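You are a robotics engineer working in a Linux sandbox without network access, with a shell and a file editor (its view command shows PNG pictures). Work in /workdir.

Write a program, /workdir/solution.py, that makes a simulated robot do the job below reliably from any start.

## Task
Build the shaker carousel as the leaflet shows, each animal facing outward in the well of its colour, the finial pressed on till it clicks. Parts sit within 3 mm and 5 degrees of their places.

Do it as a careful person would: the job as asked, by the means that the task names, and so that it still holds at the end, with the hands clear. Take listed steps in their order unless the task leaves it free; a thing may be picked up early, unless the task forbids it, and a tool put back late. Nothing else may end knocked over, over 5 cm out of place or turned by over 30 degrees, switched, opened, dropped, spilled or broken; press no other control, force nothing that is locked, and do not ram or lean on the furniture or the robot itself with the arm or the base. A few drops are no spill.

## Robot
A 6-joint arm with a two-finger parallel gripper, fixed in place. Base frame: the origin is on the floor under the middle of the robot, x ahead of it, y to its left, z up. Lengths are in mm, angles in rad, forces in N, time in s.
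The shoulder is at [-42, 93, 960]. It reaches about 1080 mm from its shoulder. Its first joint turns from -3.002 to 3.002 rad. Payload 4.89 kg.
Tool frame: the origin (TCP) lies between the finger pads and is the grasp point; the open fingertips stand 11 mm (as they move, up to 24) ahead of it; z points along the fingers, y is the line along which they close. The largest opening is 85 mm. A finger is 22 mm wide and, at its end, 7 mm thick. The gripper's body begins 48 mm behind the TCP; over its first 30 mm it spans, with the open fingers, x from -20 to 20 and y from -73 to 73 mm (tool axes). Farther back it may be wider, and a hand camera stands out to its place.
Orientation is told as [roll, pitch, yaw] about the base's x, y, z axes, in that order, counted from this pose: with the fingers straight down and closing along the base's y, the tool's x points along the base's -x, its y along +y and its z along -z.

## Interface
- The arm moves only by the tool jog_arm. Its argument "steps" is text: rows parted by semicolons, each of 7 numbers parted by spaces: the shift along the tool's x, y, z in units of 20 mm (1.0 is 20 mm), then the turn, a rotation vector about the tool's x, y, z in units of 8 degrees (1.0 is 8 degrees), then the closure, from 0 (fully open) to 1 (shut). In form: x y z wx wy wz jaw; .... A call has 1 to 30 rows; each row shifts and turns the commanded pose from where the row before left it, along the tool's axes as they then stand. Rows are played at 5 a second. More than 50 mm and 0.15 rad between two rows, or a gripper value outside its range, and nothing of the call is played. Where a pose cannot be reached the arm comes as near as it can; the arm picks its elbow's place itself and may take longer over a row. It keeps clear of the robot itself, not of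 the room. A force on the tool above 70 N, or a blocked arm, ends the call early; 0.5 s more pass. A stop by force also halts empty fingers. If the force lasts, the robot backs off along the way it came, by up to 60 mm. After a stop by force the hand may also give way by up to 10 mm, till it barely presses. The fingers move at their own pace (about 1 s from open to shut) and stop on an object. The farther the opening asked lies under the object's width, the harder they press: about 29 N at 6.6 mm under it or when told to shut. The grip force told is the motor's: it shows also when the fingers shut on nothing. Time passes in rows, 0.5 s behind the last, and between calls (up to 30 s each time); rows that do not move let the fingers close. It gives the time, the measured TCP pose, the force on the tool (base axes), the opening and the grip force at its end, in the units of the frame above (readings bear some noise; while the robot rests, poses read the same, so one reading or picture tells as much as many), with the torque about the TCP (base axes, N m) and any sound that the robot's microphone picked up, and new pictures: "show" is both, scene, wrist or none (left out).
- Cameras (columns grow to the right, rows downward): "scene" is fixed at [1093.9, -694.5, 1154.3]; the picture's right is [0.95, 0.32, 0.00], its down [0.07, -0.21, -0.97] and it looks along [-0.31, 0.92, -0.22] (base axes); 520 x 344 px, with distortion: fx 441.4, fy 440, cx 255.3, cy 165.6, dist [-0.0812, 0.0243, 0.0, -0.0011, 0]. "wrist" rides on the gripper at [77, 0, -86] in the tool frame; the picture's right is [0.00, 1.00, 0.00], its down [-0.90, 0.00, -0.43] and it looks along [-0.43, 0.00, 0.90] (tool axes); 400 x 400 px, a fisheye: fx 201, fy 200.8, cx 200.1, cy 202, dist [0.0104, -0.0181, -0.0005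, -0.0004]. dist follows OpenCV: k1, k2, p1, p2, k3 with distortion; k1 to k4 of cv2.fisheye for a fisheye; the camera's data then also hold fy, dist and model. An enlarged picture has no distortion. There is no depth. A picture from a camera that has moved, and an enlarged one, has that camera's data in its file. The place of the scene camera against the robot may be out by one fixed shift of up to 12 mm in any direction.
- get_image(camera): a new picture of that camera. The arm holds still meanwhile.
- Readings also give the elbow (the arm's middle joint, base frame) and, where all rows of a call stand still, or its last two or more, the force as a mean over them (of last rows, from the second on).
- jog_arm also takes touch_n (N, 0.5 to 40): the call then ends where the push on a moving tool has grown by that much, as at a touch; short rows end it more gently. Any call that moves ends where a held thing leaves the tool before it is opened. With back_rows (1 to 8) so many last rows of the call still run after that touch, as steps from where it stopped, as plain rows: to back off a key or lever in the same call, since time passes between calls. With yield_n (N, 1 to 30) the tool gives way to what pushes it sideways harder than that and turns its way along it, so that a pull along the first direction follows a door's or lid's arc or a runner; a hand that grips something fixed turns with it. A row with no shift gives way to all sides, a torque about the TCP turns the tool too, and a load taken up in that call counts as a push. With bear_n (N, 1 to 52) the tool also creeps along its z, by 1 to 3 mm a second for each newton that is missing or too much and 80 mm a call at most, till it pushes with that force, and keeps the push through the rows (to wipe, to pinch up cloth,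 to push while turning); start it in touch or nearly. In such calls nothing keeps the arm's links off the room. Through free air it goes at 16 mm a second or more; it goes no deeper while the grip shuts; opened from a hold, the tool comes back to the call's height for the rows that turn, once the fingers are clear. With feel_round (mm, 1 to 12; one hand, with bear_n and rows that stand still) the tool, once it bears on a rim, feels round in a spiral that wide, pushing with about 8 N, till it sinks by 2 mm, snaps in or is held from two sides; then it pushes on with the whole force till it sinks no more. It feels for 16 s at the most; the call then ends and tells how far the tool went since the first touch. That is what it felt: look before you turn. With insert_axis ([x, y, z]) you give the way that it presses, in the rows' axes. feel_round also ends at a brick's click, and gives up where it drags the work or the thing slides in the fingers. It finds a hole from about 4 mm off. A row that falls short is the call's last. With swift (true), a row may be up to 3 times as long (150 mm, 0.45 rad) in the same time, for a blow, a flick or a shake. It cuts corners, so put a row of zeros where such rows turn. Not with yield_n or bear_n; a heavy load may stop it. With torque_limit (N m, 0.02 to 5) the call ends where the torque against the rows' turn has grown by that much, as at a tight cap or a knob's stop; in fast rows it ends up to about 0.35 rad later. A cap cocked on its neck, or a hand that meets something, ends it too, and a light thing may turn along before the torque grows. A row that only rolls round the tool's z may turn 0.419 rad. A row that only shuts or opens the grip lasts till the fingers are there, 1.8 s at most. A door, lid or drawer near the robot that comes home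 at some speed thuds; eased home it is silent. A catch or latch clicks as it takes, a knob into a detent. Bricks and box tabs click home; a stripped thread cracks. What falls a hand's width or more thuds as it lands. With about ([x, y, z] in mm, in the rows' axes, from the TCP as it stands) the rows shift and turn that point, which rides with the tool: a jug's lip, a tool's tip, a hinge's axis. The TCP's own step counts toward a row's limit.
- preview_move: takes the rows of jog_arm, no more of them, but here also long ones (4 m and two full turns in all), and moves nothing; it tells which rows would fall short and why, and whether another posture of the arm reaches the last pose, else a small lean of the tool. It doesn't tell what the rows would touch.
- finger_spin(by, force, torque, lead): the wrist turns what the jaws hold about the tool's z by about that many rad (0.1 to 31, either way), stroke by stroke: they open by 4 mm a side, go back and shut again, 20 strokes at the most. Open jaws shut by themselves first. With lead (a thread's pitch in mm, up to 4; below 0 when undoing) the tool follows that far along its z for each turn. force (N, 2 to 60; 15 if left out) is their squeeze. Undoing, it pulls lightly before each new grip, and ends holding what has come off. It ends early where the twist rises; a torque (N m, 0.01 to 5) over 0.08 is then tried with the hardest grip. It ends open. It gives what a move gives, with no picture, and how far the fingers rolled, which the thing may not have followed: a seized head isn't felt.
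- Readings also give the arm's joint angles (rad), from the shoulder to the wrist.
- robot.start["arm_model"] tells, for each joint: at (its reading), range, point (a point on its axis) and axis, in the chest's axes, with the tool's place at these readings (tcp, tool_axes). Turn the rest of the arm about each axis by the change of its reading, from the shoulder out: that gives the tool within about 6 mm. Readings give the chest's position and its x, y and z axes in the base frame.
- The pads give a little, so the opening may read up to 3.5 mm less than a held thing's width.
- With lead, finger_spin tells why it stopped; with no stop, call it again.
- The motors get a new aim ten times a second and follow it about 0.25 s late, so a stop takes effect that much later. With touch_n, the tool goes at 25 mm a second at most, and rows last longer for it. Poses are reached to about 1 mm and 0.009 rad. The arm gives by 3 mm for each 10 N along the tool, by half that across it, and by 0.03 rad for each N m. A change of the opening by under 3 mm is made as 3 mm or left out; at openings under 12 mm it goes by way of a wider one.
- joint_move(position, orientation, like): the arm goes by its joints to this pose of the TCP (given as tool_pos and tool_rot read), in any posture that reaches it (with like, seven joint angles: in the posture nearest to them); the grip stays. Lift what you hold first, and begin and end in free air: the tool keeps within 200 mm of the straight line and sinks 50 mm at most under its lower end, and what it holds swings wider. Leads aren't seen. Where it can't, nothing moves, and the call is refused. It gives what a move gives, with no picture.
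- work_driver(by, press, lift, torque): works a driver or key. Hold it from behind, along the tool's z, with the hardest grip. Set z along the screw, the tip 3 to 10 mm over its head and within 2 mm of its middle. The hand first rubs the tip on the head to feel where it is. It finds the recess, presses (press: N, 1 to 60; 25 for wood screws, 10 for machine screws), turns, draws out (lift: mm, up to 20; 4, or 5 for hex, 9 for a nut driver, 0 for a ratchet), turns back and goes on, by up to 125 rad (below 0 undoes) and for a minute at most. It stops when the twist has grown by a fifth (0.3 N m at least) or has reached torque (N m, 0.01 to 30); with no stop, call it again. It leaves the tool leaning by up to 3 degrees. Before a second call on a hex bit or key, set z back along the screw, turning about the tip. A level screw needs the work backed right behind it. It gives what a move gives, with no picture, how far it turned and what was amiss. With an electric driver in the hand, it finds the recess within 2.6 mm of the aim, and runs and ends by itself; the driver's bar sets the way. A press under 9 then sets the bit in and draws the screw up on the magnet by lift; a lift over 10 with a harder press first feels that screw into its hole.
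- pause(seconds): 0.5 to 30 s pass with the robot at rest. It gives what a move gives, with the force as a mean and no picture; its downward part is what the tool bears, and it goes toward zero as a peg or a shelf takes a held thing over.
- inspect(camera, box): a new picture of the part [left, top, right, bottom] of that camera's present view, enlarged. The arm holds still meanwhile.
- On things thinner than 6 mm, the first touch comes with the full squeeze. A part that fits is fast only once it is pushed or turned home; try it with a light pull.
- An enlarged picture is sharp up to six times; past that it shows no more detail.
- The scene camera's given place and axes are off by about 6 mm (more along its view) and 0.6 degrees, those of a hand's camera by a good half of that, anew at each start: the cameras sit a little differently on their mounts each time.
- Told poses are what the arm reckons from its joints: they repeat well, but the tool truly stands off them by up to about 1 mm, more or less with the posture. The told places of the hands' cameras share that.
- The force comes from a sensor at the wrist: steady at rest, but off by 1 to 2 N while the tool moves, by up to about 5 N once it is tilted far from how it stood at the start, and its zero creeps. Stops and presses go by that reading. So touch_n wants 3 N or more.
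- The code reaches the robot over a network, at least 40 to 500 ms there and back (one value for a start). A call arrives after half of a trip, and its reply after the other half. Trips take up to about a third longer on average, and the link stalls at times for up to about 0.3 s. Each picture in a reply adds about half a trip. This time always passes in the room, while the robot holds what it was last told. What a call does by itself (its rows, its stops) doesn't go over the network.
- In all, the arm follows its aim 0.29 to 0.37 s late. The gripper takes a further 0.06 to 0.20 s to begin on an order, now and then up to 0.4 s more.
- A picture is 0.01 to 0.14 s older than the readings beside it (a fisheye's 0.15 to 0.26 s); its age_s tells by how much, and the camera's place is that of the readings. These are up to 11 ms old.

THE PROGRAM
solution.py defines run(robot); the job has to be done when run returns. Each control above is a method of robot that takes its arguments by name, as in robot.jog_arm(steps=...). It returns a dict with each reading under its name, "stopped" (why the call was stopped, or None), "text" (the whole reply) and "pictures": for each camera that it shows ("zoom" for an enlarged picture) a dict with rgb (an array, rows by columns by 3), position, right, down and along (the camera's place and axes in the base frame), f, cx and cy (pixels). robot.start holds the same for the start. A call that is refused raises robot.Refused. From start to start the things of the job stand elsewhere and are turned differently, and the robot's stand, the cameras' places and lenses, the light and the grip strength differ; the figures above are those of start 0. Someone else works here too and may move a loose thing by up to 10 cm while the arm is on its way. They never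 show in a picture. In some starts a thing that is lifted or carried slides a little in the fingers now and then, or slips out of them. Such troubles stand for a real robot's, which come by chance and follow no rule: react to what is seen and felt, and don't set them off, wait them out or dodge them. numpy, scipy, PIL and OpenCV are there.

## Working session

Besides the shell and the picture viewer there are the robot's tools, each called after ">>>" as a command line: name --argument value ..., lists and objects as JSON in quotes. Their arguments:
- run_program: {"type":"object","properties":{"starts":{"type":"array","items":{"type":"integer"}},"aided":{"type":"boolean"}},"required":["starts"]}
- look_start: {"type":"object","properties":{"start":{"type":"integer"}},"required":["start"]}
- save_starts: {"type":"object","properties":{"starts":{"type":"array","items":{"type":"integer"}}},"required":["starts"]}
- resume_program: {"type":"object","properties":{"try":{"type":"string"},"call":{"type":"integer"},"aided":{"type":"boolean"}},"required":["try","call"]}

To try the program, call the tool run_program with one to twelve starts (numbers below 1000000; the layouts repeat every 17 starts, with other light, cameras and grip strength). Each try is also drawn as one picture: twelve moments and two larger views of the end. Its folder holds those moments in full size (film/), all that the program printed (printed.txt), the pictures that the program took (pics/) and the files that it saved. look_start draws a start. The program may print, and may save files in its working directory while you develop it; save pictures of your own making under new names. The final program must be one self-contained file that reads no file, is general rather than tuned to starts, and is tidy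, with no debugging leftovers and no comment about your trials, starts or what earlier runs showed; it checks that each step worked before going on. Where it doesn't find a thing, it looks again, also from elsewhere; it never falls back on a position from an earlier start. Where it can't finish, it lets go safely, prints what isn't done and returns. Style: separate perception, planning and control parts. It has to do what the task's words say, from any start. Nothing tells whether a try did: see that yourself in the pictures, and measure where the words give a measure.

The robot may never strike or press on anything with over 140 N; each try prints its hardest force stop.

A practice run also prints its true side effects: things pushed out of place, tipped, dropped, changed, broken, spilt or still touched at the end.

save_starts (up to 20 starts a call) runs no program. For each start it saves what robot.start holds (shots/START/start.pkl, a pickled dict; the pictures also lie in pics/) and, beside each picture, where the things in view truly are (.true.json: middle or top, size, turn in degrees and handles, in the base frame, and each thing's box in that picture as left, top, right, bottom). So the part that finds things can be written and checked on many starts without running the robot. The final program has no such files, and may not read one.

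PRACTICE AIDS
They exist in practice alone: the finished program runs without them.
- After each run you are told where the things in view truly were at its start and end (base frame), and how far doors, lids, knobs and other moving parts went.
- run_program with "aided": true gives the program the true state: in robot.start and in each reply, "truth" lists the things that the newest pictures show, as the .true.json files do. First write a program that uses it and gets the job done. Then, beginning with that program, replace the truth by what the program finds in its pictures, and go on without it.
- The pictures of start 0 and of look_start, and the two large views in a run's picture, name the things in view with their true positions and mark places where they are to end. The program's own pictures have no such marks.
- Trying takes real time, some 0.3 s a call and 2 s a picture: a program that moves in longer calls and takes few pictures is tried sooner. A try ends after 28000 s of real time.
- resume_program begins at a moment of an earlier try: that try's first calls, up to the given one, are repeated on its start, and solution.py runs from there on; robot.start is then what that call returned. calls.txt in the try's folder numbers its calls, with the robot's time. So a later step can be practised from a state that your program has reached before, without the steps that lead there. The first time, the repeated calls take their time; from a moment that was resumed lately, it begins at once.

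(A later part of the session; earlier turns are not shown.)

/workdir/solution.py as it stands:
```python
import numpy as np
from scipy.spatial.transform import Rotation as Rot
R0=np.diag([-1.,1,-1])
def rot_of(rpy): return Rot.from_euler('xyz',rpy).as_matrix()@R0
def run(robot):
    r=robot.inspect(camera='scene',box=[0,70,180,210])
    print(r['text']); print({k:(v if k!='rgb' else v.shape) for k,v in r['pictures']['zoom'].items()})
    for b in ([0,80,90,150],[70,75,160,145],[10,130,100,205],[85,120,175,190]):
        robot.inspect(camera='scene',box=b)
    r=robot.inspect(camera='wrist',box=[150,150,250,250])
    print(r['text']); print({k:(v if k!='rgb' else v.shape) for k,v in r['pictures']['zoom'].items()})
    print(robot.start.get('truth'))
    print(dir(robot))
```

>>> run_program --starts '[5]' --aided true

```text
start 5: the program ran to its end; ended at 1 s after 6 calls; force stops 0; side effects: none; picture: runs/003_start5/film.png
truly, at the start (base frame, mm): carousel foot middle [456.0, 607.0, 778.0], turned -45.0 degrees; brass bearing middle [246.0, 590.0, 745.0], turned -91.0 degrees; large tray middle [363.0, 903.0, 754.0], turned -113.0 degrees; hen shaker middle [317.0, 513.0, 771.0], turned 84.0 degrees; pig shaker middle [765.0, 455.0, 761.0], turned 42.0 degrees; fox shaker middle [651.0, 343.0, 778.0], turned 8.0 degrees; rabbit shaker middle [865.0, 419.0, 776.0], turned -3.0 degrees; bear shaker middle [836.0, 257.0, 775.0], turned -90.0 degrees; owl shaker middle [714.0, 168.0, 774.0], turned -25.0 degrees; cat shaker middle [536.0, 384.0, 778.0], turned -64.0 degrees; thick column middle [329.0, 676.0, 796.0], turned 168.0 degrees; small tray middle [690.0, 636.0, 754.0], turned -44.0 degrees; hen shaker middle [639.0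, 502.0, 771.0], turned 121.0 degrees; owl shaker middle [712.0, 415.0, 774.0], turned -150.0 degrees; dog shaker middle [687.0, 281.0, 778.0], turned -53.0 degrees; bear shaker middle [512.0, 465.0, 775.0], turned -71.0 degrees
truly, at the end (base frame, mm): carousel foot middle [456.0, 607.0, 778.0], turned -45.0 degrees; brass bearing middle [246.0, 590.0, 745.0], turned -91.0 degrees; large tray middle [363.0, 903.0, 754.0], turned -113.0 degrees; hen shaker middle [317.0, 513.0, 771.0], turned 84.0 degrees; pig shaker middle [765.0, 455.0, 761.0], turned 42.0 degrees; fox shaker middle [651.0, 343.0, 778.0], turned 8.0 degrees; rabbit shaker middle [865.0, 419.0, 776.0], turned -3.0 degrees; bear shaker middle [836.0, 257.0, 775.0], turned -90.0 degrees; owl shaker middle [714.0, 168.0, 774.0], turned -25.0 degrees; cat shaker middle [536.0, 384.0, 778.0], turned -64.0 degrees; thick column middle [329.0, 676.0, 796.0], turned 168.0 degrees; small tray middle [690.0, 636.0, 754.0], turned -44.0 degrees; hen shaker middle [639.0, 502.0, 771.0], turned 121.0 degrees; owl shaker middle [712.0, 415.0, 774.0], turned -150.0 degrees; dog shaker middle [687.0, 281.0, 778.0], turned -53.0 degrees; bear shaker middle [512.0, 465.0, 775.0], turned -71.0 degrees
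2.0, 42.0, 10.0], 'yaw': -91.0, 'tilt': 0, 'foot_top_z': [740.0, 750.0]}, {'name': 'large tray', 'centre': [363.0, 903.0, 754.0], 'size': [226.0, 226.0, 28.0], 'yaw': -113.0, 'tilt': 0, 'foot_top_z': [740.0, 768.0]}, {'name': 'hen shaker', 'centre': [317.0, 513.0, 771.0], 'size': [37.0, 40.0, 62.0], 'yaw': 84.0, 'tilt': 0, 'foot_top_z': [740.0, 802.0]}, {'name': 'pig shaker', 'centre': [765.0, 455.0, 761.0], 'size': [37.0, 41.0, 42.0], 'yaw': 42.0, 'tilt': 0, 'foot_top_z': [740.0, 782.0]}, {'name': 'fox shaker', 'centre': [651.0, 343.0, 778.0], 'size': [37.0, 37.0, 77.0], 'yaw': 8.0, 'tilt': 0, 'foot_top_z': [740.0, 817.0]}, {'name': 'rabbit shaker', 'centre': [865.0, 419.0, 776.0], 'size': [37.0, 39.0, 71.0], 'yaw': -3.0, 'tilt': 0, 'foot_top_z': [740.0, 811.0]}, {'name': 'bear shaker', 'centre': [836.0, 257.0, 775.0], 'size': [37.0, 37.0, 70.0], 'yaw': -90.0, 'tilt': 0, 'foot_top_z': [740.0, 810.0]}, {'name': 'owl shaker', 'centre': [714.0, 168.0, 774.0], 'size': [37.0, 37.0, 68.0], 'yaw': -25.0, 'tilt': 0, 'foot_top_z': [740.0, 808.0]}, {'name': 'cat shaker', 'centre': [536.0, 384.0, 778.0], 'size': [37.0, 37.0, 77.0], 'yaw': -64.0, 'tilt': 0, 'foot_top_z': [740.0, 817.0]}, {'name': 'thick column', 'centre': [329.0, 676.0, 796.0], 'size': [30.0, 30.0, 112.0], 'yaw': 168.0, 'tilt': 0, 'foot_top_z': [740.0, 852.0]}, {'name': 'small tray', 'centre': [690.0, 636.0, 754.0], 'size': [160.0, 160.0, 28.0], 'yaw': -44.0, 'tilt': 0, 'foot_top_z': [740.0, 768.0]}, {'name': 'hen shaker', 'centre': [639.0, 502.0, 771.0], 'size': [37.0, 40.0, 62.0], 'yaw': 121.0, 'tilt': 0, 'foot_top_z': [740.0, 802.0]}, {'name': 'owl shaker', 'centre': [712.0, 415.0, 774.0], 'size': [37.0, 37.0, 68.0], 'yaw': -150.0, 'tilt': 0, 'foot_top_z': [740.0, 808.0]}, {'name': 'dog shaker', 'centre': [687.0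, 281.0, 778.0], 'size': [37.0, 37.0, 77.0], 'yaw': -53.0, 'tilt': 0, 'foot_top_z': [740.0, 817.0]}, {'name': 'bear shaker', 'centre': [512.0, 465.0, 775.0], 'size': [37.0, 37.0, 70.0], 'yaw': -71.0, 'tilt': 0, 'foot_top_z': [740.0, 810.0]}]
['Refused', '__class__', '__delattr__', '__dict__', '__dir__', '__doc__', '__eq__', '__firstlineno__', '__format__', '__ge__', '__getattr__', '__getattribute__', '__getstate__', '__gt__', '__hash__', '__init__', '__init_subclass__', '__le__', '__lt__', '__module__', '__ne__', '__new__', '__reduce__', '__reduce_ex__', '__repr__', '__setattr__', '__sizeof__', '__static_attributes__', '__str__', '__subclasshook__', '__weakref__', '_answer', '_n', 'start']
```

```bash
cd /workdir; ls -R runs/003_start5; head -c 2500 runs/003_start5/printed.txt; cat runs/003_start5/calls.txt; cat runs/003_start5/pics/*.json | head -c 3000
```

```text
runs/003_start5:
calls.txt
film
film.png
pics
printed.txt
solution.py

runs/003_start5/film:
00_0s.png
01_0s.png
02_0s.png
03_0s.png
04_0s.png
05_0s.png
06_1s.png
07_1s.png
08_1s.png
09_1s.png
10_1s.png
11_1s.png

runs/003_start5/pics:
000_scene.json
000_scene.png
000_wrist.json
000_wrist.png
001_zoom.json
001_zoom.png
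002_zoom.json
002_zoom.png
003_zoom.json
003_zoom.png
004_zoom.json
004_zoom.png
005_zoom.json
005_zoom.png
006_zoom.json
006_zoom.png
2.40 times; it has an f, cx and cy of its own
{'position': array([-542.3,  638.8, 1120.1]), 'right': array([-0.1121, -0.9937,  0.    ]), 'down': array([-0.2768,  0.0312, -0.9604]), 'along': array([ 0.9544, -0.1077, -0.2785]), 'f': 1012.3, 'cx': 665.4, 'cy': 236.9, 'age_s': 0.094, 'rgb': (347, 520, 3)}
3.83 times; it has an f, cx and cy of its own
{'position': array([ 449.9,  191.1, 1151.1]), 'right': array([-1.e-03,  1.e+00,  9.e-04]), 'down': array([9.028e-01, 4.000e-04, 4.300e-01]), 'along': array([ 0.43  ,  0.0013, -0.9028]), 'f': 770.5, 'cx': 200.3, 'cy': 208.1, 'age_s': 0.204, 'rgb': (400, 400, 3)}
[{'name': 'carousel foot', 'centre': [456.0, 607.0, 778.0], 'size': [190.0, 190.0, 76.0], 'yaw': -45.0, 'tilt': 0, 'foot_top_z': [740.0, 816.0]}, {'name': 'brass bearing', 'centre': [246.0, 590.0, 745.0], 'size': [42.0, 42.0, 10.0], 'yaw': -91.0, 'tilt': 0, 'foot_top_z': [740.0, 750.0]}, {'name': 'large tray', 'centre': [363.0, 903.0, 754.0], 'size': [226.0, 226.0, 28.0], 'yaw': -113.0, 'tilt': 0, 'foot_top_z': [740.0, 768.0]}, {'name': 'hen shaker', 'centre': [317.0, 513.0, 771.0], 'size': [37.0, 40.0, 62.0], 'yaw': 84.0, 'tilt': 0, 'foot_top_z': [740.0, 802.0]}, {'name': 'pig shaker', 'centre': [765.0, 455.0, 761.0], 'size': [37.0, 41.0, 42.0], 'yaw': 42.0, 'tilt': 0, 'foot_top_z': [740.0, 782.0]}, {'name': 'fox shaker', 'centre': [651.0, 343.0, 778.0], 'size': [37.0, 37.0, 77.0], 'yaw': 8.0, 'tilt': 0, 'foot_top_z': [740.0, 817.0]}, {'name': 'rabbit shaker', 'centre': [865.0, 419.0, 776.0], 'size': [37.0, 39.0, 71.0], 'yaw': -3.0, 'tilt': 0, 'foot_top_z': [740.0, 811.0]}, {'name': 'bear shaker', 'centre': [836.0, 257.0, 775.0], 'size':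 [37.0, 37.0, 70.0], 'yaw': -90.0, 'tilt': 0, 'foot_top_z': [740.0, 810.0]}, {'name': 'owl shaker', 'centre': [714.0, 168.0, 774.0], 'size': [37.0, 37.0, 68.0], 'yaw': -25.0, 'tilt': 0, 'foot_top_z': [740.0, 808.0]}, {'name': 'cat shaker', 'centre': [536.0, 384.0, 778.0], 'size': [37.0, 37.0, 77.0], 'yaw': -64.0, 'tilt': 0, 'foot_top_z': [740.0, 817.0]}, {'name': 'thick column', 'centre': [329.0, 676.0, 796.0], 'size': [30.0, 30.0, 112.0], 'yaw': 168.0, 'tilt': 0, 'foot_top_z': [740.0, 852.0]}, {'name': 'small tray', 'centre': [690.0, 636.0, 754.0], 'size': [160.0, 160.0, 28.0], 'yaw': -44.0, 'tilt': 0, 'foot_top_z': [740.0, 768.0]}, {'name': 'hen shaker', 'centre': [639.0, 502.0, 771.0], 'size': [37.0, 40.0, 62.0], 'yaw': 121.0, 'tilt': 0, 'foot_top_z': [740.0, 802.0]}, {'name': 'owl shaker', 'centre': [712.0, 415.0, 774.01 0.0 s inspect
2 0.1 s inspect
3 0.2 s inspect
4 0.3 s inspect
5 0.4 s inspect
6 0.5 s inspect
{"position": [-542.3, 638.8, 1120.1], "right": [-0.1121, -0.9937, 0.0], "down": [-0.2768, 0.0312, -0.9604], "along": [0.9544, -0.1077, -0.2785], "f": 422.4, "cx": 255.3, "cy": 165.6, "fy": 421.0, "dist": [-0.0812, 0.0243, 0.0, -0.0011, 0], "model": "radial", "age_s": 0.054}{"position": [449.8, 191.1, 1151.1], "right": [-0.001, 1.0, 0.0008], "down": [0.9028, 0.0005, 0.4299], "along": [0.4299, 0.0012, -0.9028], "f": 201.0, "cx": 200.1, "cy": 202.0, "fy": 200.8, "dist": [0.0104, -0.0181, -0.0005, -0.0004], "model": "fisheye", "age_s": 0.192}{"position": [-542.3, 638.8, 1120.1], "right": [-0.1121, -0.9937, 0.0], "down": [-0.2768, 0.0312, -0.9604], "along": [0.9544, -0.1077, -0.2785], "f": 1012.3, "cx": 665.4, "cy": 236.9, "age_s": 0.094}{"position": [-542.3, 638.8, 1120.1], "right": [-0.1121, -0.9937, 0.0], "down": [-0.2768, 0.0312, -0.9604], "along": [0.9544, -0.1077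, -0.2785], "f": 2017.3, "cx": 1286.4, "cy": 422.2, "age_s": 0.05}{"position": [-542.3, 638.8, 1120.1], "right": [-0.1121, -0.9937, 0.0], "down": [-0.2768, 0.0312, -0.9604], "along": [0.9544, -0.1077, -0.2785], "f": 2039.4, "cx": 945.9, "cy": 446.6, "age_s": 0.073}{"position": [-542.3, 638.8, 1120.1], "right": [-0.1121, -0.9937, 0.0], "down": [-0.2768, 0.0312, -0.9604], "along": [0.9544, -0.1077, -0.2785], "f": 1896.8, "cx": 1176.4, "cy": 164.4, "age_s": 0.096}{"position": [-542.3, 638.8, 1120.1], "right": [-0.1121, -0.9937, 0.0], "down": [-0.2768, 0.0312, -0.9604], "along": [0.9544, -0.1077, -0.2785], "f": 2059.4, "cx": 876.4, "cy": 225.6, "age_s": 0.109}{"position": [449.9, 191.1, 1151.1], "right": [-0.001, 1.0, 0.0009], "down": [0.9028, 0.0004, 0.43], "along": [0.43, 0.0013, -0.9028], "f": 770.5, "cx": 200.3, "cy": 208.1, "age_s": 0.204}
```

View /workdir/runs/003_start5/film.png

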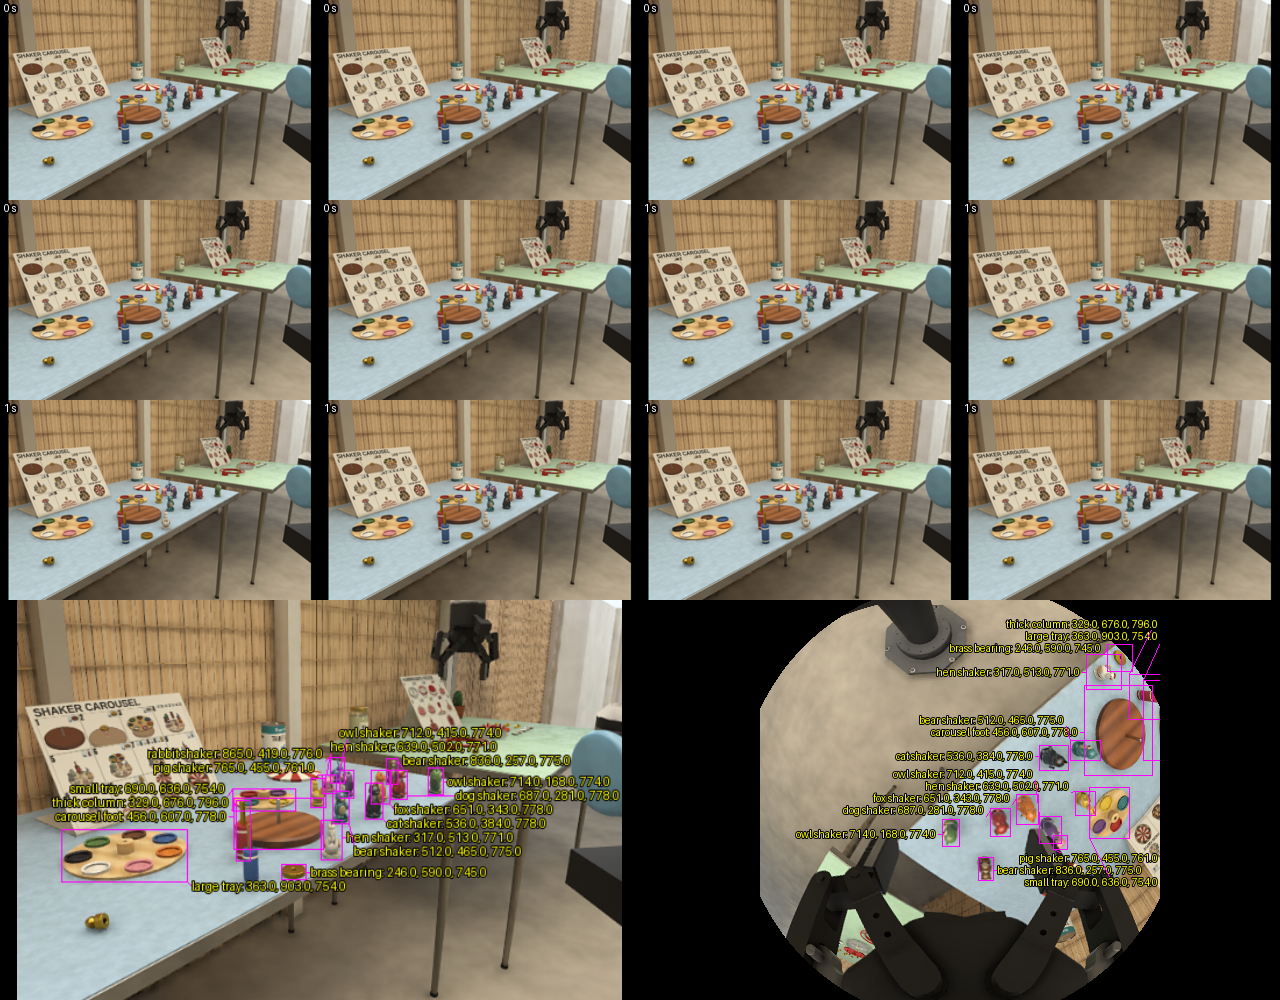

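```bash
cd /workdir; cat > tmp/grid.py <<'E'
import sys,numpy as np
from PIL import Image, ImageDraw
def grid(ims,c,out=None,labels=None,scale=1):
    ims=[Image.open(i).convert('RGB') if isinstance(i,str) else (Image.fromarray(i) if isinstance(i,np.ndarray) else i) for i in ims]
    ims=[i.resize((int(i.width*scale),int(i.height*scale)),Image.LANCZOS) if scale!=1 else i for i in ims]
    W=max(i.width for i in ims);H=max(i.height for i in ims)
    R=(len(ims)+c-1)//c
    g=Image.new('RGB',(W*c,H*R))
    d=ImageDraw.Draw(g)
    for k,i in enumerate(ims):
        g.paste(i,(k%c*W,k//c*H))
        if labels: d.text((k%c*W+3,k//c*H+3),str(labels[k]),fill=(255,255,0),stroke_width=1,stroke_fill=(0,0,0))
    if out: g.save(out)
    return g
if __name__=='__main__':
    grid(sys.argv[4:],int(sys.argv[2]),sys.argv[1],[s.split('/')[-1] for s in sys.argv[4:]],float(sys.argv[3]))
E
python3 tmp/grid.py tmp/a.png 2 1.5 runs/003_start5/pics/00[2-5]_zoom.png
```

```text
(no output)
```

View /workdir/tmp/a.png

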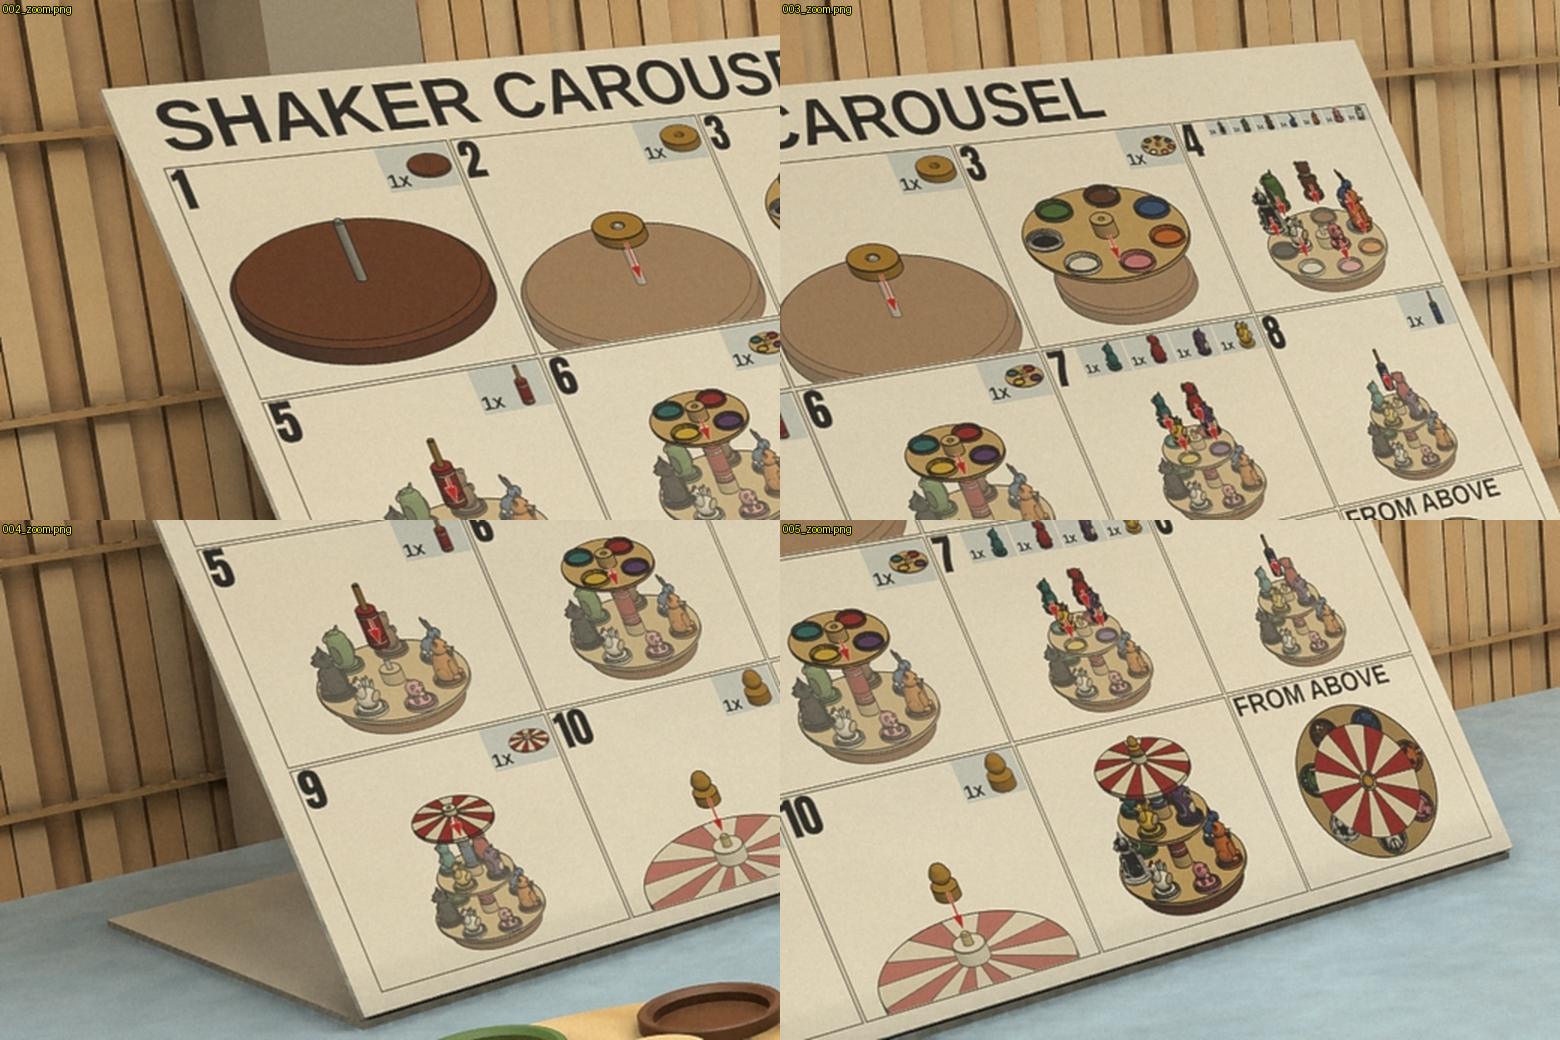

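```bash
cd /workdir; cat > tmp/stats.py <<'E'
import pickle,numpy as np,json
for s in range(17):
    T=json.load(open(f'/workdir/shots/{s}/pics/000_scene.true.json'))['things']
    T+= [t for t in json.load(open(f'/workdir/shots/{s}/pics/000_wrist.true.json'))['things'] if t['centre'] not in [u['centre'] for u in T]]
    r=lambda t:int(np.hypot(t['centre'][0]-60,t['centre'][1]))
    sh=[t for t in T if 'shaker' in t['name']]
    P=np.array([t['centre'][:2] for t in sh]);D=np.linalg.norm(P[:,None]-P[None],axis=2)+1e4*np.eye(len(P))
    print(s,{t['name'].split()[0]:r(t) for t in T if 'shaker' not in t['name']},sorted(r(t) for t in sh),int(D.min()),set(t['tilt'] for t in T),set(t['foot_top_z'][0] for t in T))
E
python3 tmp/stats.py
mkdir -p dev; cat > dev/lib0.py <<'E'
import numpy as np, pickle, cv2
from scipy.spatial.transform import Rotation as Rot
R0=np.diag([-1.,1,-1])
def rot_of(rpy): return Rot.from_euler('xyz',rpy).as_matrix()@R0
def Rz(a): return Rot.from_euler('z',a).as_matrix()
def Ry(a): return Rot.from_euler('y',a).as_matrix()
def tool_R(yaw,lean=0.): return Rz(yaw)@Ry(-lean)@R0
CAM=np.array([77.,0,-86])
def project(pic,P):
    P=np.atleast_2d(P)-np.array(pic['position'])
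    x,y,z=P@np.array(pic['right']),P@np.array(pic['down']),P@np.array(pic['along'])
    fy=pic.get('fy',pic['f'])
    if pic.get('model')=='fisheye':
        r=np.hypot(x,y)+1e-9;t=np.arctan2(r,z);k=pic['dist']
        d=t*(1+k[0]*t**2+k[1]*t**4+k[2]*t**6+k[3]*t**8);x,y=x*d/r,y*d/r
    else:
        x,y=x/z,y/z
        if pic.get('model')=='radial':
            k=pic['dist'];r2=x*x+y*y;g=1+k[0]*r2+k[1]*r2**2+k[4]*r2**3
            x,y=x*g+2*k[2]*x*y+k[3]*(r2+2*x*x),y*g+k[2]*(r2+2*y*y)+2*k[3]*x*y
    return np.stack([pic['f']*x+pic['cx'],fy*y+pic['cy']],1)
class Arm:
    def __init__(s,robot):
        s.robot=robot;s.last=robot.start;s.jaw=0.;s.log=[];s.w0=robot.start['pictures']['wrist'];s.p0,s.R0=s.p,s.R
    p=property(lambda s:np.array(s.last['tool_pos']))
    R=property(lambda s:rot_of(s.last['tool_rot']))
    def go(s,p=None,R=None,jaw=None,step=40,turn=.14,rest=0,**kw):
        p0,Ra=s.p,s.R
        p=p0 if p is None else np.array(p,float);R=Ra if R is None else R
        if jaw is not None:s.jaw=jaw
        w=Rot.from_matrix(Ra.T@R).as_rotvec()
        n=max(1,int(np.ceil(max(np.linalg.norm(p-p0)/step,np.linalg.norm(w)/turn))))
        rows=[]
        for i in range(n):
            Ri=Ra@Rot.from_rotvec(w*i/n).as_matrix()
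            rows.append([*(Ri.T@(p-p0)/n/20),*(np.degrees(w/n)/8),s.jaw])
        rows+=[[0]*6+[s.jaw]]*rest
        for i in range(0,len(rows),30):
            s.last=s.robot.jog_arm(steps=';'.join(' '.join('%.4f'%v for v in r) for r in rows[i:i+30]),**kw)
            if s.last['stopped']:break
        print('go',np.round(p,1),'err',np.round(s.p-p,1),np.round(Rot.from_matrix(s.R@R.T).as_rotvec(),3),'F',s.last['force'],'w',s.last['grip_width'],s.last['stopped'],'q',s.last['joint angles'])
        return s.last
    def cam(s):
        c=dict(s.w0);M=s.R@s.R0.T
        for k in('right','down','along'):c[k]=M@s.w0[k]
        c['position']=s.p+M@(s.w0['position']-s.p0);return c
    def keep(s,r,tag):
        for k,v in r['pictures'].items():
            s.log.append(dict(tag=tag,kind=k,pic=v,p=s.p,R=s.R,truth=r.get('truth'),w=s.last['grip_width'],q=s.last['joint angles']))
    def snap(s,tag='',camera='wrist'):
        r=s.robot.get_image(camera=camera);s.keep(r,tag);return r
    def zoom(s,P,rad,tag='',camera='wrist'):
        c=s.cam() if camera=='wrist' else s.robot.start['pictures']['scene']
        u=project(c,P)[0];h=c['f']*rad/np.linalg.norm(np.array(P)-c['position'])
        H,W=c['rgb'].shape[:2]
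        b=[max(0,u[0]-h),max(0,u[1]-h),min(W,u[0]+h),min(H,u[1]+h)]
        r=s.robot.inspect(camera=camera,box=[int(round(v)) for v in b]);s.keep(r,tag);return r
    def save(s,n='log.pkl'):pickle.dump(s.log,open(n,'wb'))
E
cat dev/lib0.py - > solution.py <<'E'
def run(robot):
    a=Arm(robot);T=robot.start['truth']
    for t in T:
        c=np.array(t['centre']);b=np.arctan2(c[1],c[0]-60)
        far=np.hypot(c[0]-60,c[1])
        R=tool_R(b,0.0 if far<800 else 0.44)
        big=t['size'][0]>100
        cam=np.array([c[0],c[1],740+(330 if big else 230)])
        if far>=800: cam[:2]-=np.array([np.cos(b),np.sin(b)])*(far-720)
        a.go(cam-R@CAM,R,rest=2)
        a.zoom(c,t['size'][0]*.6 if big else 45,t['name'])
        if big:a.snap()
        cam=np.array([c[0]-160*np.cos(b),c[1]-160*np.sin(b),740+200]);R=tool_R(b,0.2)
        a.go(cam-R@CAM,R,rest=2)
        a.zoom(c,t['size'][0]*.6 if big else 55,t['name'])
    print(a.last['text'])
    a.save()
E
```

```text
0 {'carousel': 811, 'brass': 722, 'large': 911, 'thick': 811, 'small': 993} [618, 661, 709, 710, 715, 771, 777, 801, 844, 851, 915] 64 {0} {740.0}
1 {'carousel': 782, 'brass': 633, 'large': 950, 'thick': 709, 'small': 959} [637, 652, 700, 721, 763, 773, 776, 799, 851, 851, 854] 70 {0} {740.0}
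2 {'carousel': 710, 'brass': 707, 'large': 872, 'thick': 617, 'small': 901} [553, 562, 637, 654, 719, 721, 750, 784, 788, 806, 841] 63 {0} {740.0}
3 {'carousel': 689, 'brass': 899, 'large': 882, 'thick': 906, 'small': 833} [521, 537, 545, 548, 588, 614, 638, 640, 701, 773, 831] 77 {0} {740.0}
4 {'carousel': 668, 'brass': 890, 'large': 956, 'thick': 742, 'small': 911} [604, 672, 675, 692, 749, 761, 811, 844, 868, 873, 947] 73 {0} {740.0}
5 {'carousel': 724, 'brass': 618, 'large': 952, 'thick': 727, 'small': 895} [573, 611, 648, 675, 683, 687, 766, 772, 817, 839, 907] 66 {0} {740.0}
6 {'carousel': 773, 'brass': 704, 'large': 950, 'thick': 878, 'small': 876} [581, 613, 657, 694, 724, 757, 761, 789, 798, 872, 970] 71 {0} {740.0}
7 {'carousel': 550, 'brass': 819, 'large': 858, 'thick': 705, 'small': 793} [437, 440, 512, 542, 565, 569, 639, 675, 715, 817, 840] 66 {0} {740.0}
8 {'carousel': 650, 'brass': 858, 'large': 893, 'thick': 665, 'small': 880} [576, 600, 666, 694, 714, 732, 744, 783, 804, 818, 836] 66 {0} {740.0}
9 {'carousel': 694, 'brass': 595, 'large': 880, 'thick': 718, 'small': 941} [653, 666, 671, 760, 788, 792, 813, 891, 896, 921, 985] 74 {0} {740.0}
10 {'carousel': 728, 'brass': 868, 'large': 878, 'thick': 793, 'small': 979} [656, 693, 742, 745, 753, 810, 814, 853, 892, 978, 994] 59 {0} {740.0}
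11 {'carousel': 741, 'brass': 764, 'large': 985, 'thick': 594, 'small': 872} [542, 564, 573, 574, 634, 652, 655, 666, 730, 768, 881] 63 {0} {740.0}
12 {'carousel': 769, 'brass': 838, 'large': 991, 'thick': 926, 'small': 952} [606, 651, 688, 712, 720, 749, 789, 791, 821, 846, 893] 73 {0} {740.0}
13 {'carousel': 714, 'brass': 928, 'large': 879, 'thick': 536, 'small': 830} [504, 532, 548, 591, 626, 656, 678, 679, 755, 854, 893] 97 {0} {740.0}
14 {'carousel': 641, 'brass': 796, 'large': 921, 'thick': 692, 'small': 854} [552, 628, 645, 678, 707, 723, 732, 747, 813, 856, 864] 65 {0} {740.0}
15 {'carousel': 799, 'brass': 674, 'large': 954, 'thick': 733, 'small': 945} [632, 639, 692, 699, 710, 711, 721, 769, 827, 932, 972] 69 {0} {740.0}
16 {'carousel': 647, 'brass': 613, 'large': 819, 'thick': 523, 'small': 873} [497, 567, 613, 694, 703, 706, 731, 757, 816, 836, 859] 66 {0} {740.0}
```

>>> run_program --starts '[7]' --aided true

```text
start 7: the program ran to its end; ended at 95 s after 67 calls; force stops 0; side effects: none; picture: runs/004_start7/film.png
truly, at the start (base frame, mm): carousel foot middle [601.0, 101.0, 778.0], turned 71.0 degrees; brass bearing middle [854.0, 204.0, 745.0], turned -132.0 degrees; large tray middle [831.0, 377.0, 754.0], turned 177.0 degrees; hen shaker middle [653.0, -239.0, 771.0], turned 129.0 degrees; pig shaker middle [891.0, -123.0, 761.0], turned -97.0 degrees; fox shaker middle [656.0, -317.0, 778.0], turned 63.0 degrees; rabbit shaker middle [496.0, -63.0, 776.0], turned -26.0 degrees; bear shaker middle [500.0, -361.0, 775.0], turned 83.0 degrees; owl shaker middle [598.0, -70.0, 774.0], turned -11.0 degrees; cat shaker middle [544.0, -168.0, 778.0], turned -130.0 degrees; thick column middle [568.0, 489.0, 796.0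], turned -133.0 degrees; small tray middle [853.0, 14.0, 754.0], turned 104.0 degrees; hen shaker middle [556.0, -272.0, 771.0], turned 100.0 degrees; owl shaker middle [763.0, -135.0, 774.0], turned 104.0 degrees; dog shaker middle [479.0, -127.0, 778.0], turned -2.0 degrees; bear shaker middle [855.0, -190.0, 775.0], turned 130.0 degrees
truly, at the end (base frame, mm): carousel foot middle [601.0, 101.0, 778.0], turned 71.0 degrees; brass bearing middle [854.0, 204.0, 745.0], turned -132.0 degrees; large tray middle [831.0, 377.0, 754.0], turned 177.0 degrees; hen shaker middle [653.0, -239.0, 771.0], turned 129.0 degrees; pig shaker middle [891.0, -123.0, 761.0], turned -97.0 degrees; fox shaker middle [656.0, -317.0, 778.0], turned 63.0 degrees; rabbit shaker middle [496.0, -63.0, 776.0], turned -26.0 degrees; bear shaker middle [500.0, -361.0, 775.0], turned 83.0 degrees; owl shaker middle [598.0, -70.0, 774.0], turned -11.0 degrees; cat shaker middle [544.0, -168.0, 778.0], turned -130.0 degrees; thick column middle [568.0, 489.0, 796.0], turned -133.0 degrees; small tray middle [853.0, 14.0, 754.0], turned 104.0 degrees; hen shaker middle [556.0, -272.0, 771.0], turned 100.0 degrees; owl shaker middle [763.0, -135.0, 774.0], turned 104.0 degrees; dog shaker middle [479.0, -127.0, 778.0], turned -2.0 degrees; bear shaker middle [855.0, -190.0, 775.0], turned 130.0 degrees
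-0.5, 0.5, -0.3] w 85.2 None q [-0.564, 0.375, 0.0, 1.819, 2.194, 1.569, -0.237]
go [ 480.3 -145.9  871. ] err [0.  1.4 0.3] [-0.003  0.002 -0.01 ] F [-0.8, -0.3, -0.2] w 85.2 None q [-0.672, 0.04, 0.0, 2.382, 2.611, 1.51, -0.325]
go [623.5 542.4 884. ] err [-3.   0.4 -0.6] [-0.001 -0.004  0.002] F [-0.8, -0.9, -0.3] w 85.2 None q [0.597, 0.785, 0.0, 1.14, 1.927, 1.574, -0.171]
go [519.4 442.2 871. ] err [-0.1 -0.   0.4] [0.001 0.002 0.002] F [-0.4, 0.7, -0.4] w 85.2 None q [0.536, 0.435, 0.0, 1.847, 2.475, 1.524, -0.227]
go [930.   15.4 984. ] err [0.4 0.1 0.2] [ 0.003 -0.002  0.003] F [-0.5, 0.0, 0.0] w 85.2 None q [-0.138, 1.07, 0.0, 0.342, 1.414, 1.567, -0.159]
go [785.6  12.8 871. ] err [-0.3 -0.2  0.7] [-0.     0.005 -0.002] F [-0.9, 0.4, 0.6] w 85.2 None q [-0.182, 0.606, 0.0, 1.56, 2.358, 1.534, -0.194]
go [ 623.5 -309.   884. ] err [-0.9  0.4  0.5] [-0.004 -0.003 -0.004] F [-0.2, 0.4, -0.3] w 85.2 None q [-0.712, 0.48, 0.0, 1.662, 2.145, 1.573, -0.206]
go [ 496.9 -239.6  871. ] err [-0.1  0.2 -0.2] [ 0.001 -0.002  0.001] F [-0.7, 0.2, 0.3] w 85.2 None q [-0.805, 0.161, 0.0, 2.244, 2.597, 1.51, -0.298]
go [ 838.6 -149.5  884. ] err [ 0.2  0.  -1.2] [0.    0.002 0.003] F [-0.6, 0.2, -0.2] w 85.2 None q [-0.36, 0.82, 0.0, 1.075, 1.892, 1.573, -0.173]
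go [ 696.8 -122.3  871. ] err [-0.5  0.3  0.1] [-0.002  0.001 -0.001] F [-0.7, 0.6, 0.1] w 85.2 None q [-0.414, 0.456, 0.0, 1.815, 2.464, 1.529, -0.22]
go [ 552.7 -149.3  884. ] err [0.1 1.  0.1] [ 0.004 -0.003 -0.001] F [0.7, -0.2, -0.9] w 85.2 None q [-0.559, 0.222, 0.0, 2.037, 2.258, 1.566, -0.264]
go [ 414.5 -107.4  871. ] err [ 0.2 -0.6  0.3] [-0.004  0.002  0.   ] F [-0.6, -0.5, 0.1] w 85.2 None q [-0.719, -0.164, 0.0, 2.564, 2.583, 1.494, -0.419]
go [ 863.7 -192.1  925. ] err [-0.2 -0.7 -0.4] [ 0.005  0.001 -0.004] F [-2.5, 0.4, -0.2] w 85.2 None q [-0.422, 0.7, 0.0, 1.356, 2.487, 1.489, -0.166]
go [ 789.4 -174.3  871. ] err [-0.2 -0.1  0.4] [-0.001 -0.002  0.006] F [-0.7, -0.1, 0.6] w 85.2 None q [-0.426, 0.654, 0.0, 1.478, 2.33, 1.532, -0.194]
time_s: 94.4
tool_pos: [789.2, -174.4, 871.4]
tool_rot: [-0.001, -0.202, -0.228]
force: [-0.7, -0.1, 0.6]
mean force: [-1.39, -0.1, -0.05]
wrist_torque: [0.02, -0.04, 0.0]
grip_width: 85.2
gripper_force: 0.0
joint angles: [-0.426, 0.654, 0.0, 1.478, 2.33, 1.532, -0.194]
elbow: [297.9, -101.1, 1297.1]
joints allow a turn about the tool's z of: [3.142, -2.793]
chest position: [-0.1, 0.0, 959.9]
chest axes: [[1.0, 0.0, 0.0], [0.0, 1.0, 0.0], [0.0, 0.0, 1.0]]
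```

```bash
cd /workdir; cat > tmp/show.py <<'E'
import sys,pickle
sys.path.insert(0,'/workdir/tmp')
from grid import grid
L=pickle.load(open(sys.argv[1],'rb'))
f=sys.argv[2]; c=int(sys.argv[3]); sc=float(sys.argv[4]) if len(sys.argv)>4 else 1
sel=[(i,e) for i,e in enumerate(L) if eval(f)]
grid([e['pic']['rgb'] for i,e in sel],c,'/workdir/tmp/a.png',[f"{i} {e['tag']} f={e['pic']['f']:.0f}" for i,e in sel],sc)
print(len(sel),len(L))
E
python3 tmp/show.py runs/004_start7/log.pkl "'shaker' in e['tag']" 6 0.75; cp tmp/a.png tmp/b.png;python3 tmp/show.py runs/004_start7/log.pkl "'shaker' not in e['tag']" 4; head -20 runs/004_start7/printed.txt
```

```text
22 35
13 35
go [676.7 115.1 984. ] err [-0.5  1.  -0.9] [ 0.     0.    -0.003] F [0.1, 0.4, -0.3] w 85.2 None q [-0.03, 0.347, 0.0, 1.574, 1.922, 1.571, -0.211]
go [534.7  88.6 871. ] err [ 0.3 -0.9  0.7] [-0.002  0.001  0.004] F [-0.4, 0.5, 0.4] w 85.2 None q [-0.131, 0.127, 0.0, 2.283, 2.597, 1.51, -0.314]
go [860.3 205.6 925. ] err [-0.1 -0.4  0.3] [0.006 0.004 0.001] F [-2.2, 1.0, -0.2] w 85.2 None q [0.063, 0.698, 0.0, 1.358, 2.487, 1.485, -0.169]
go [788.7 187.2 871. ] err [-0.1 -0.3  0.1] [-0.001 -0.003  0.001] F [-0.4, 0.4, -0.1] w 85.2 None q [0.061, 0.66, 0.0, 1.47, 2.328, 1.534, -0.188]
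go [ 802.3  363.  1025. ] err [ 1.   0.3 -1. ] [-0.003  0.002 -0.002] F [-2.1, 0.6, -0.3] w 85.2 None q [0.269, 0.613, 0.0, 1.232, 2.276, 1.494, -0.168]
go [770.4 347.4 871. ] err [ 0.4  0.3 -0.1] [ 0.002 -0.004 -0.001] F [-1.4, -0.1, -0.2] w 85.2 None q [0.274, 0.74, 0.0, 1.323, 2.264, 1.534, -0.176]
go [ 724.4 -267.8  884. ] err [-1.1  0.3  1.1] [-0.003 -0.001  0.003] F [-0.4, 0.3, -0.2] w 85.2 None q [-0.571, 0.634, 0.0, 1.401, 2.037, 1.573, -0.19]
go [ 590.4 -213.8  871. ] err [0.3 0.4 0.1] [-0.002  0.007 -0.005] F [-1.1, 0.5, -0.1] w 85.2 None q [-0.637, 0.311, 0.0, 2.035, 2.536, 1.529, -0.246]
go [ 877.4 -121.   925. ] err [ 0.3 -0.2  1.8] [ 0.002 -0.001 -0.002] F [-1.8, 0.2, 0.2] w 85.2 None q [-0.333, 0.696, 0.0, 1.358, 2.491, 1.491, -0.166]
go [ 824.3 -113.1  871. ] err [-0.6 -0.2 -0. ] [-0.    -0.002  0.005] F [-0.9, -0.3, 0.5] w 85.2 None q [-0.333, 0.7, 0.0, 1.396, 2.293, 1.532, -0.188]
go [ 724.  -353.2  884. ] err [-0.9  0.5 -0.2] [ 0.003 -0.004 -0.004] F [-0.1, 0.0, -0.4] w 85.2 None q [-0.67, 0.716, 0.0, 1.264, 1.979, 1.566, -0.178]
go [ 596.4 -285.3  871. ] err [ 0.4  0.1 -0.5] [-0.001  0.004 -0.003] F [-0.6, 0.0, -0.3] w 85.2 None q [-0.728, 0.38, 0.0, 1.936, 2.51, 1.529, -0.234]
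go [572.2 -74.  884. ] err [-0.5  0.1 -0.2] [-0.002  0.     0.004] F [-0.6, -1.0, -0.3] w 85.2 None q [-0.405, 0.227, 0.0, 2.03, 2.257, 1.573, -0.264]
go [429.2 -53.4 871. ] err [-0.2 -0.2 -0.4] [-0.002 -0.002  0.002] F [-0.9, 0.4, 0.4] w 85.2 None q [-0.569, -0.157, 0.0, 2.562, 2.592, 1.489, -0.421]
go [ 559.5 -409.8  884. ] err [-0.8 -0.7 -0.5] [0.005 0.003 0.   ] F [-0.6, 0.1, -0.3] w 85.2 None q [-0.899, 0.494, 0.0, 1.639, 2.126, 1.571, -0.209]
go [ 447.9 -318.2  871. ] err [ 0.4  0.6 -0.4] [-0.003 -0.003  0.001] F [-0.8, -0.5, 0.7] w 85.2 None q [-0.986, 0.169, 0.0, 2.238, 2.602, 1.511, -0.295]
go [674.4 -79.9 884. ] err [ 0.8 -0.5 -0.4] [ 0.002 -0.002 -0.003] F [-0.5, -0.6, 0.1] w 85.2 None q [-0.349, 0.438, 0.0, 1.726, 2.166, 1.569, -0.215]
go [531.1 -61.3 871. ] err [ 0.1 -0.4  0.3] [ 0.     0.003 -0.004] F [-0.8, 0.2, 0.5] w 85.2 None q [-0.449, 0.11, 0.0, 2.302, 2.599, 1.51, -0.311]
go [ 616.7 -193.2  884. ] err [0.4 0.1 0.4] [ 0.002 -0.001  0.008] F [-0.5, 0.5, -0.3] w 85.2 None q [-0.564, 0.375, 0.0, 1.819, 2.194, 1.569, -0.237]
go [ 480.3 -145.9  871. ] err [0.  1.4 0.3] [-0.003  0.002 -0.01 ] F [-0.8, -0.3, -0.2] w 85.2 None q [-0.672, 0.04, 0.0, 2.382, 2.611, 1.51, -0.325]
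```

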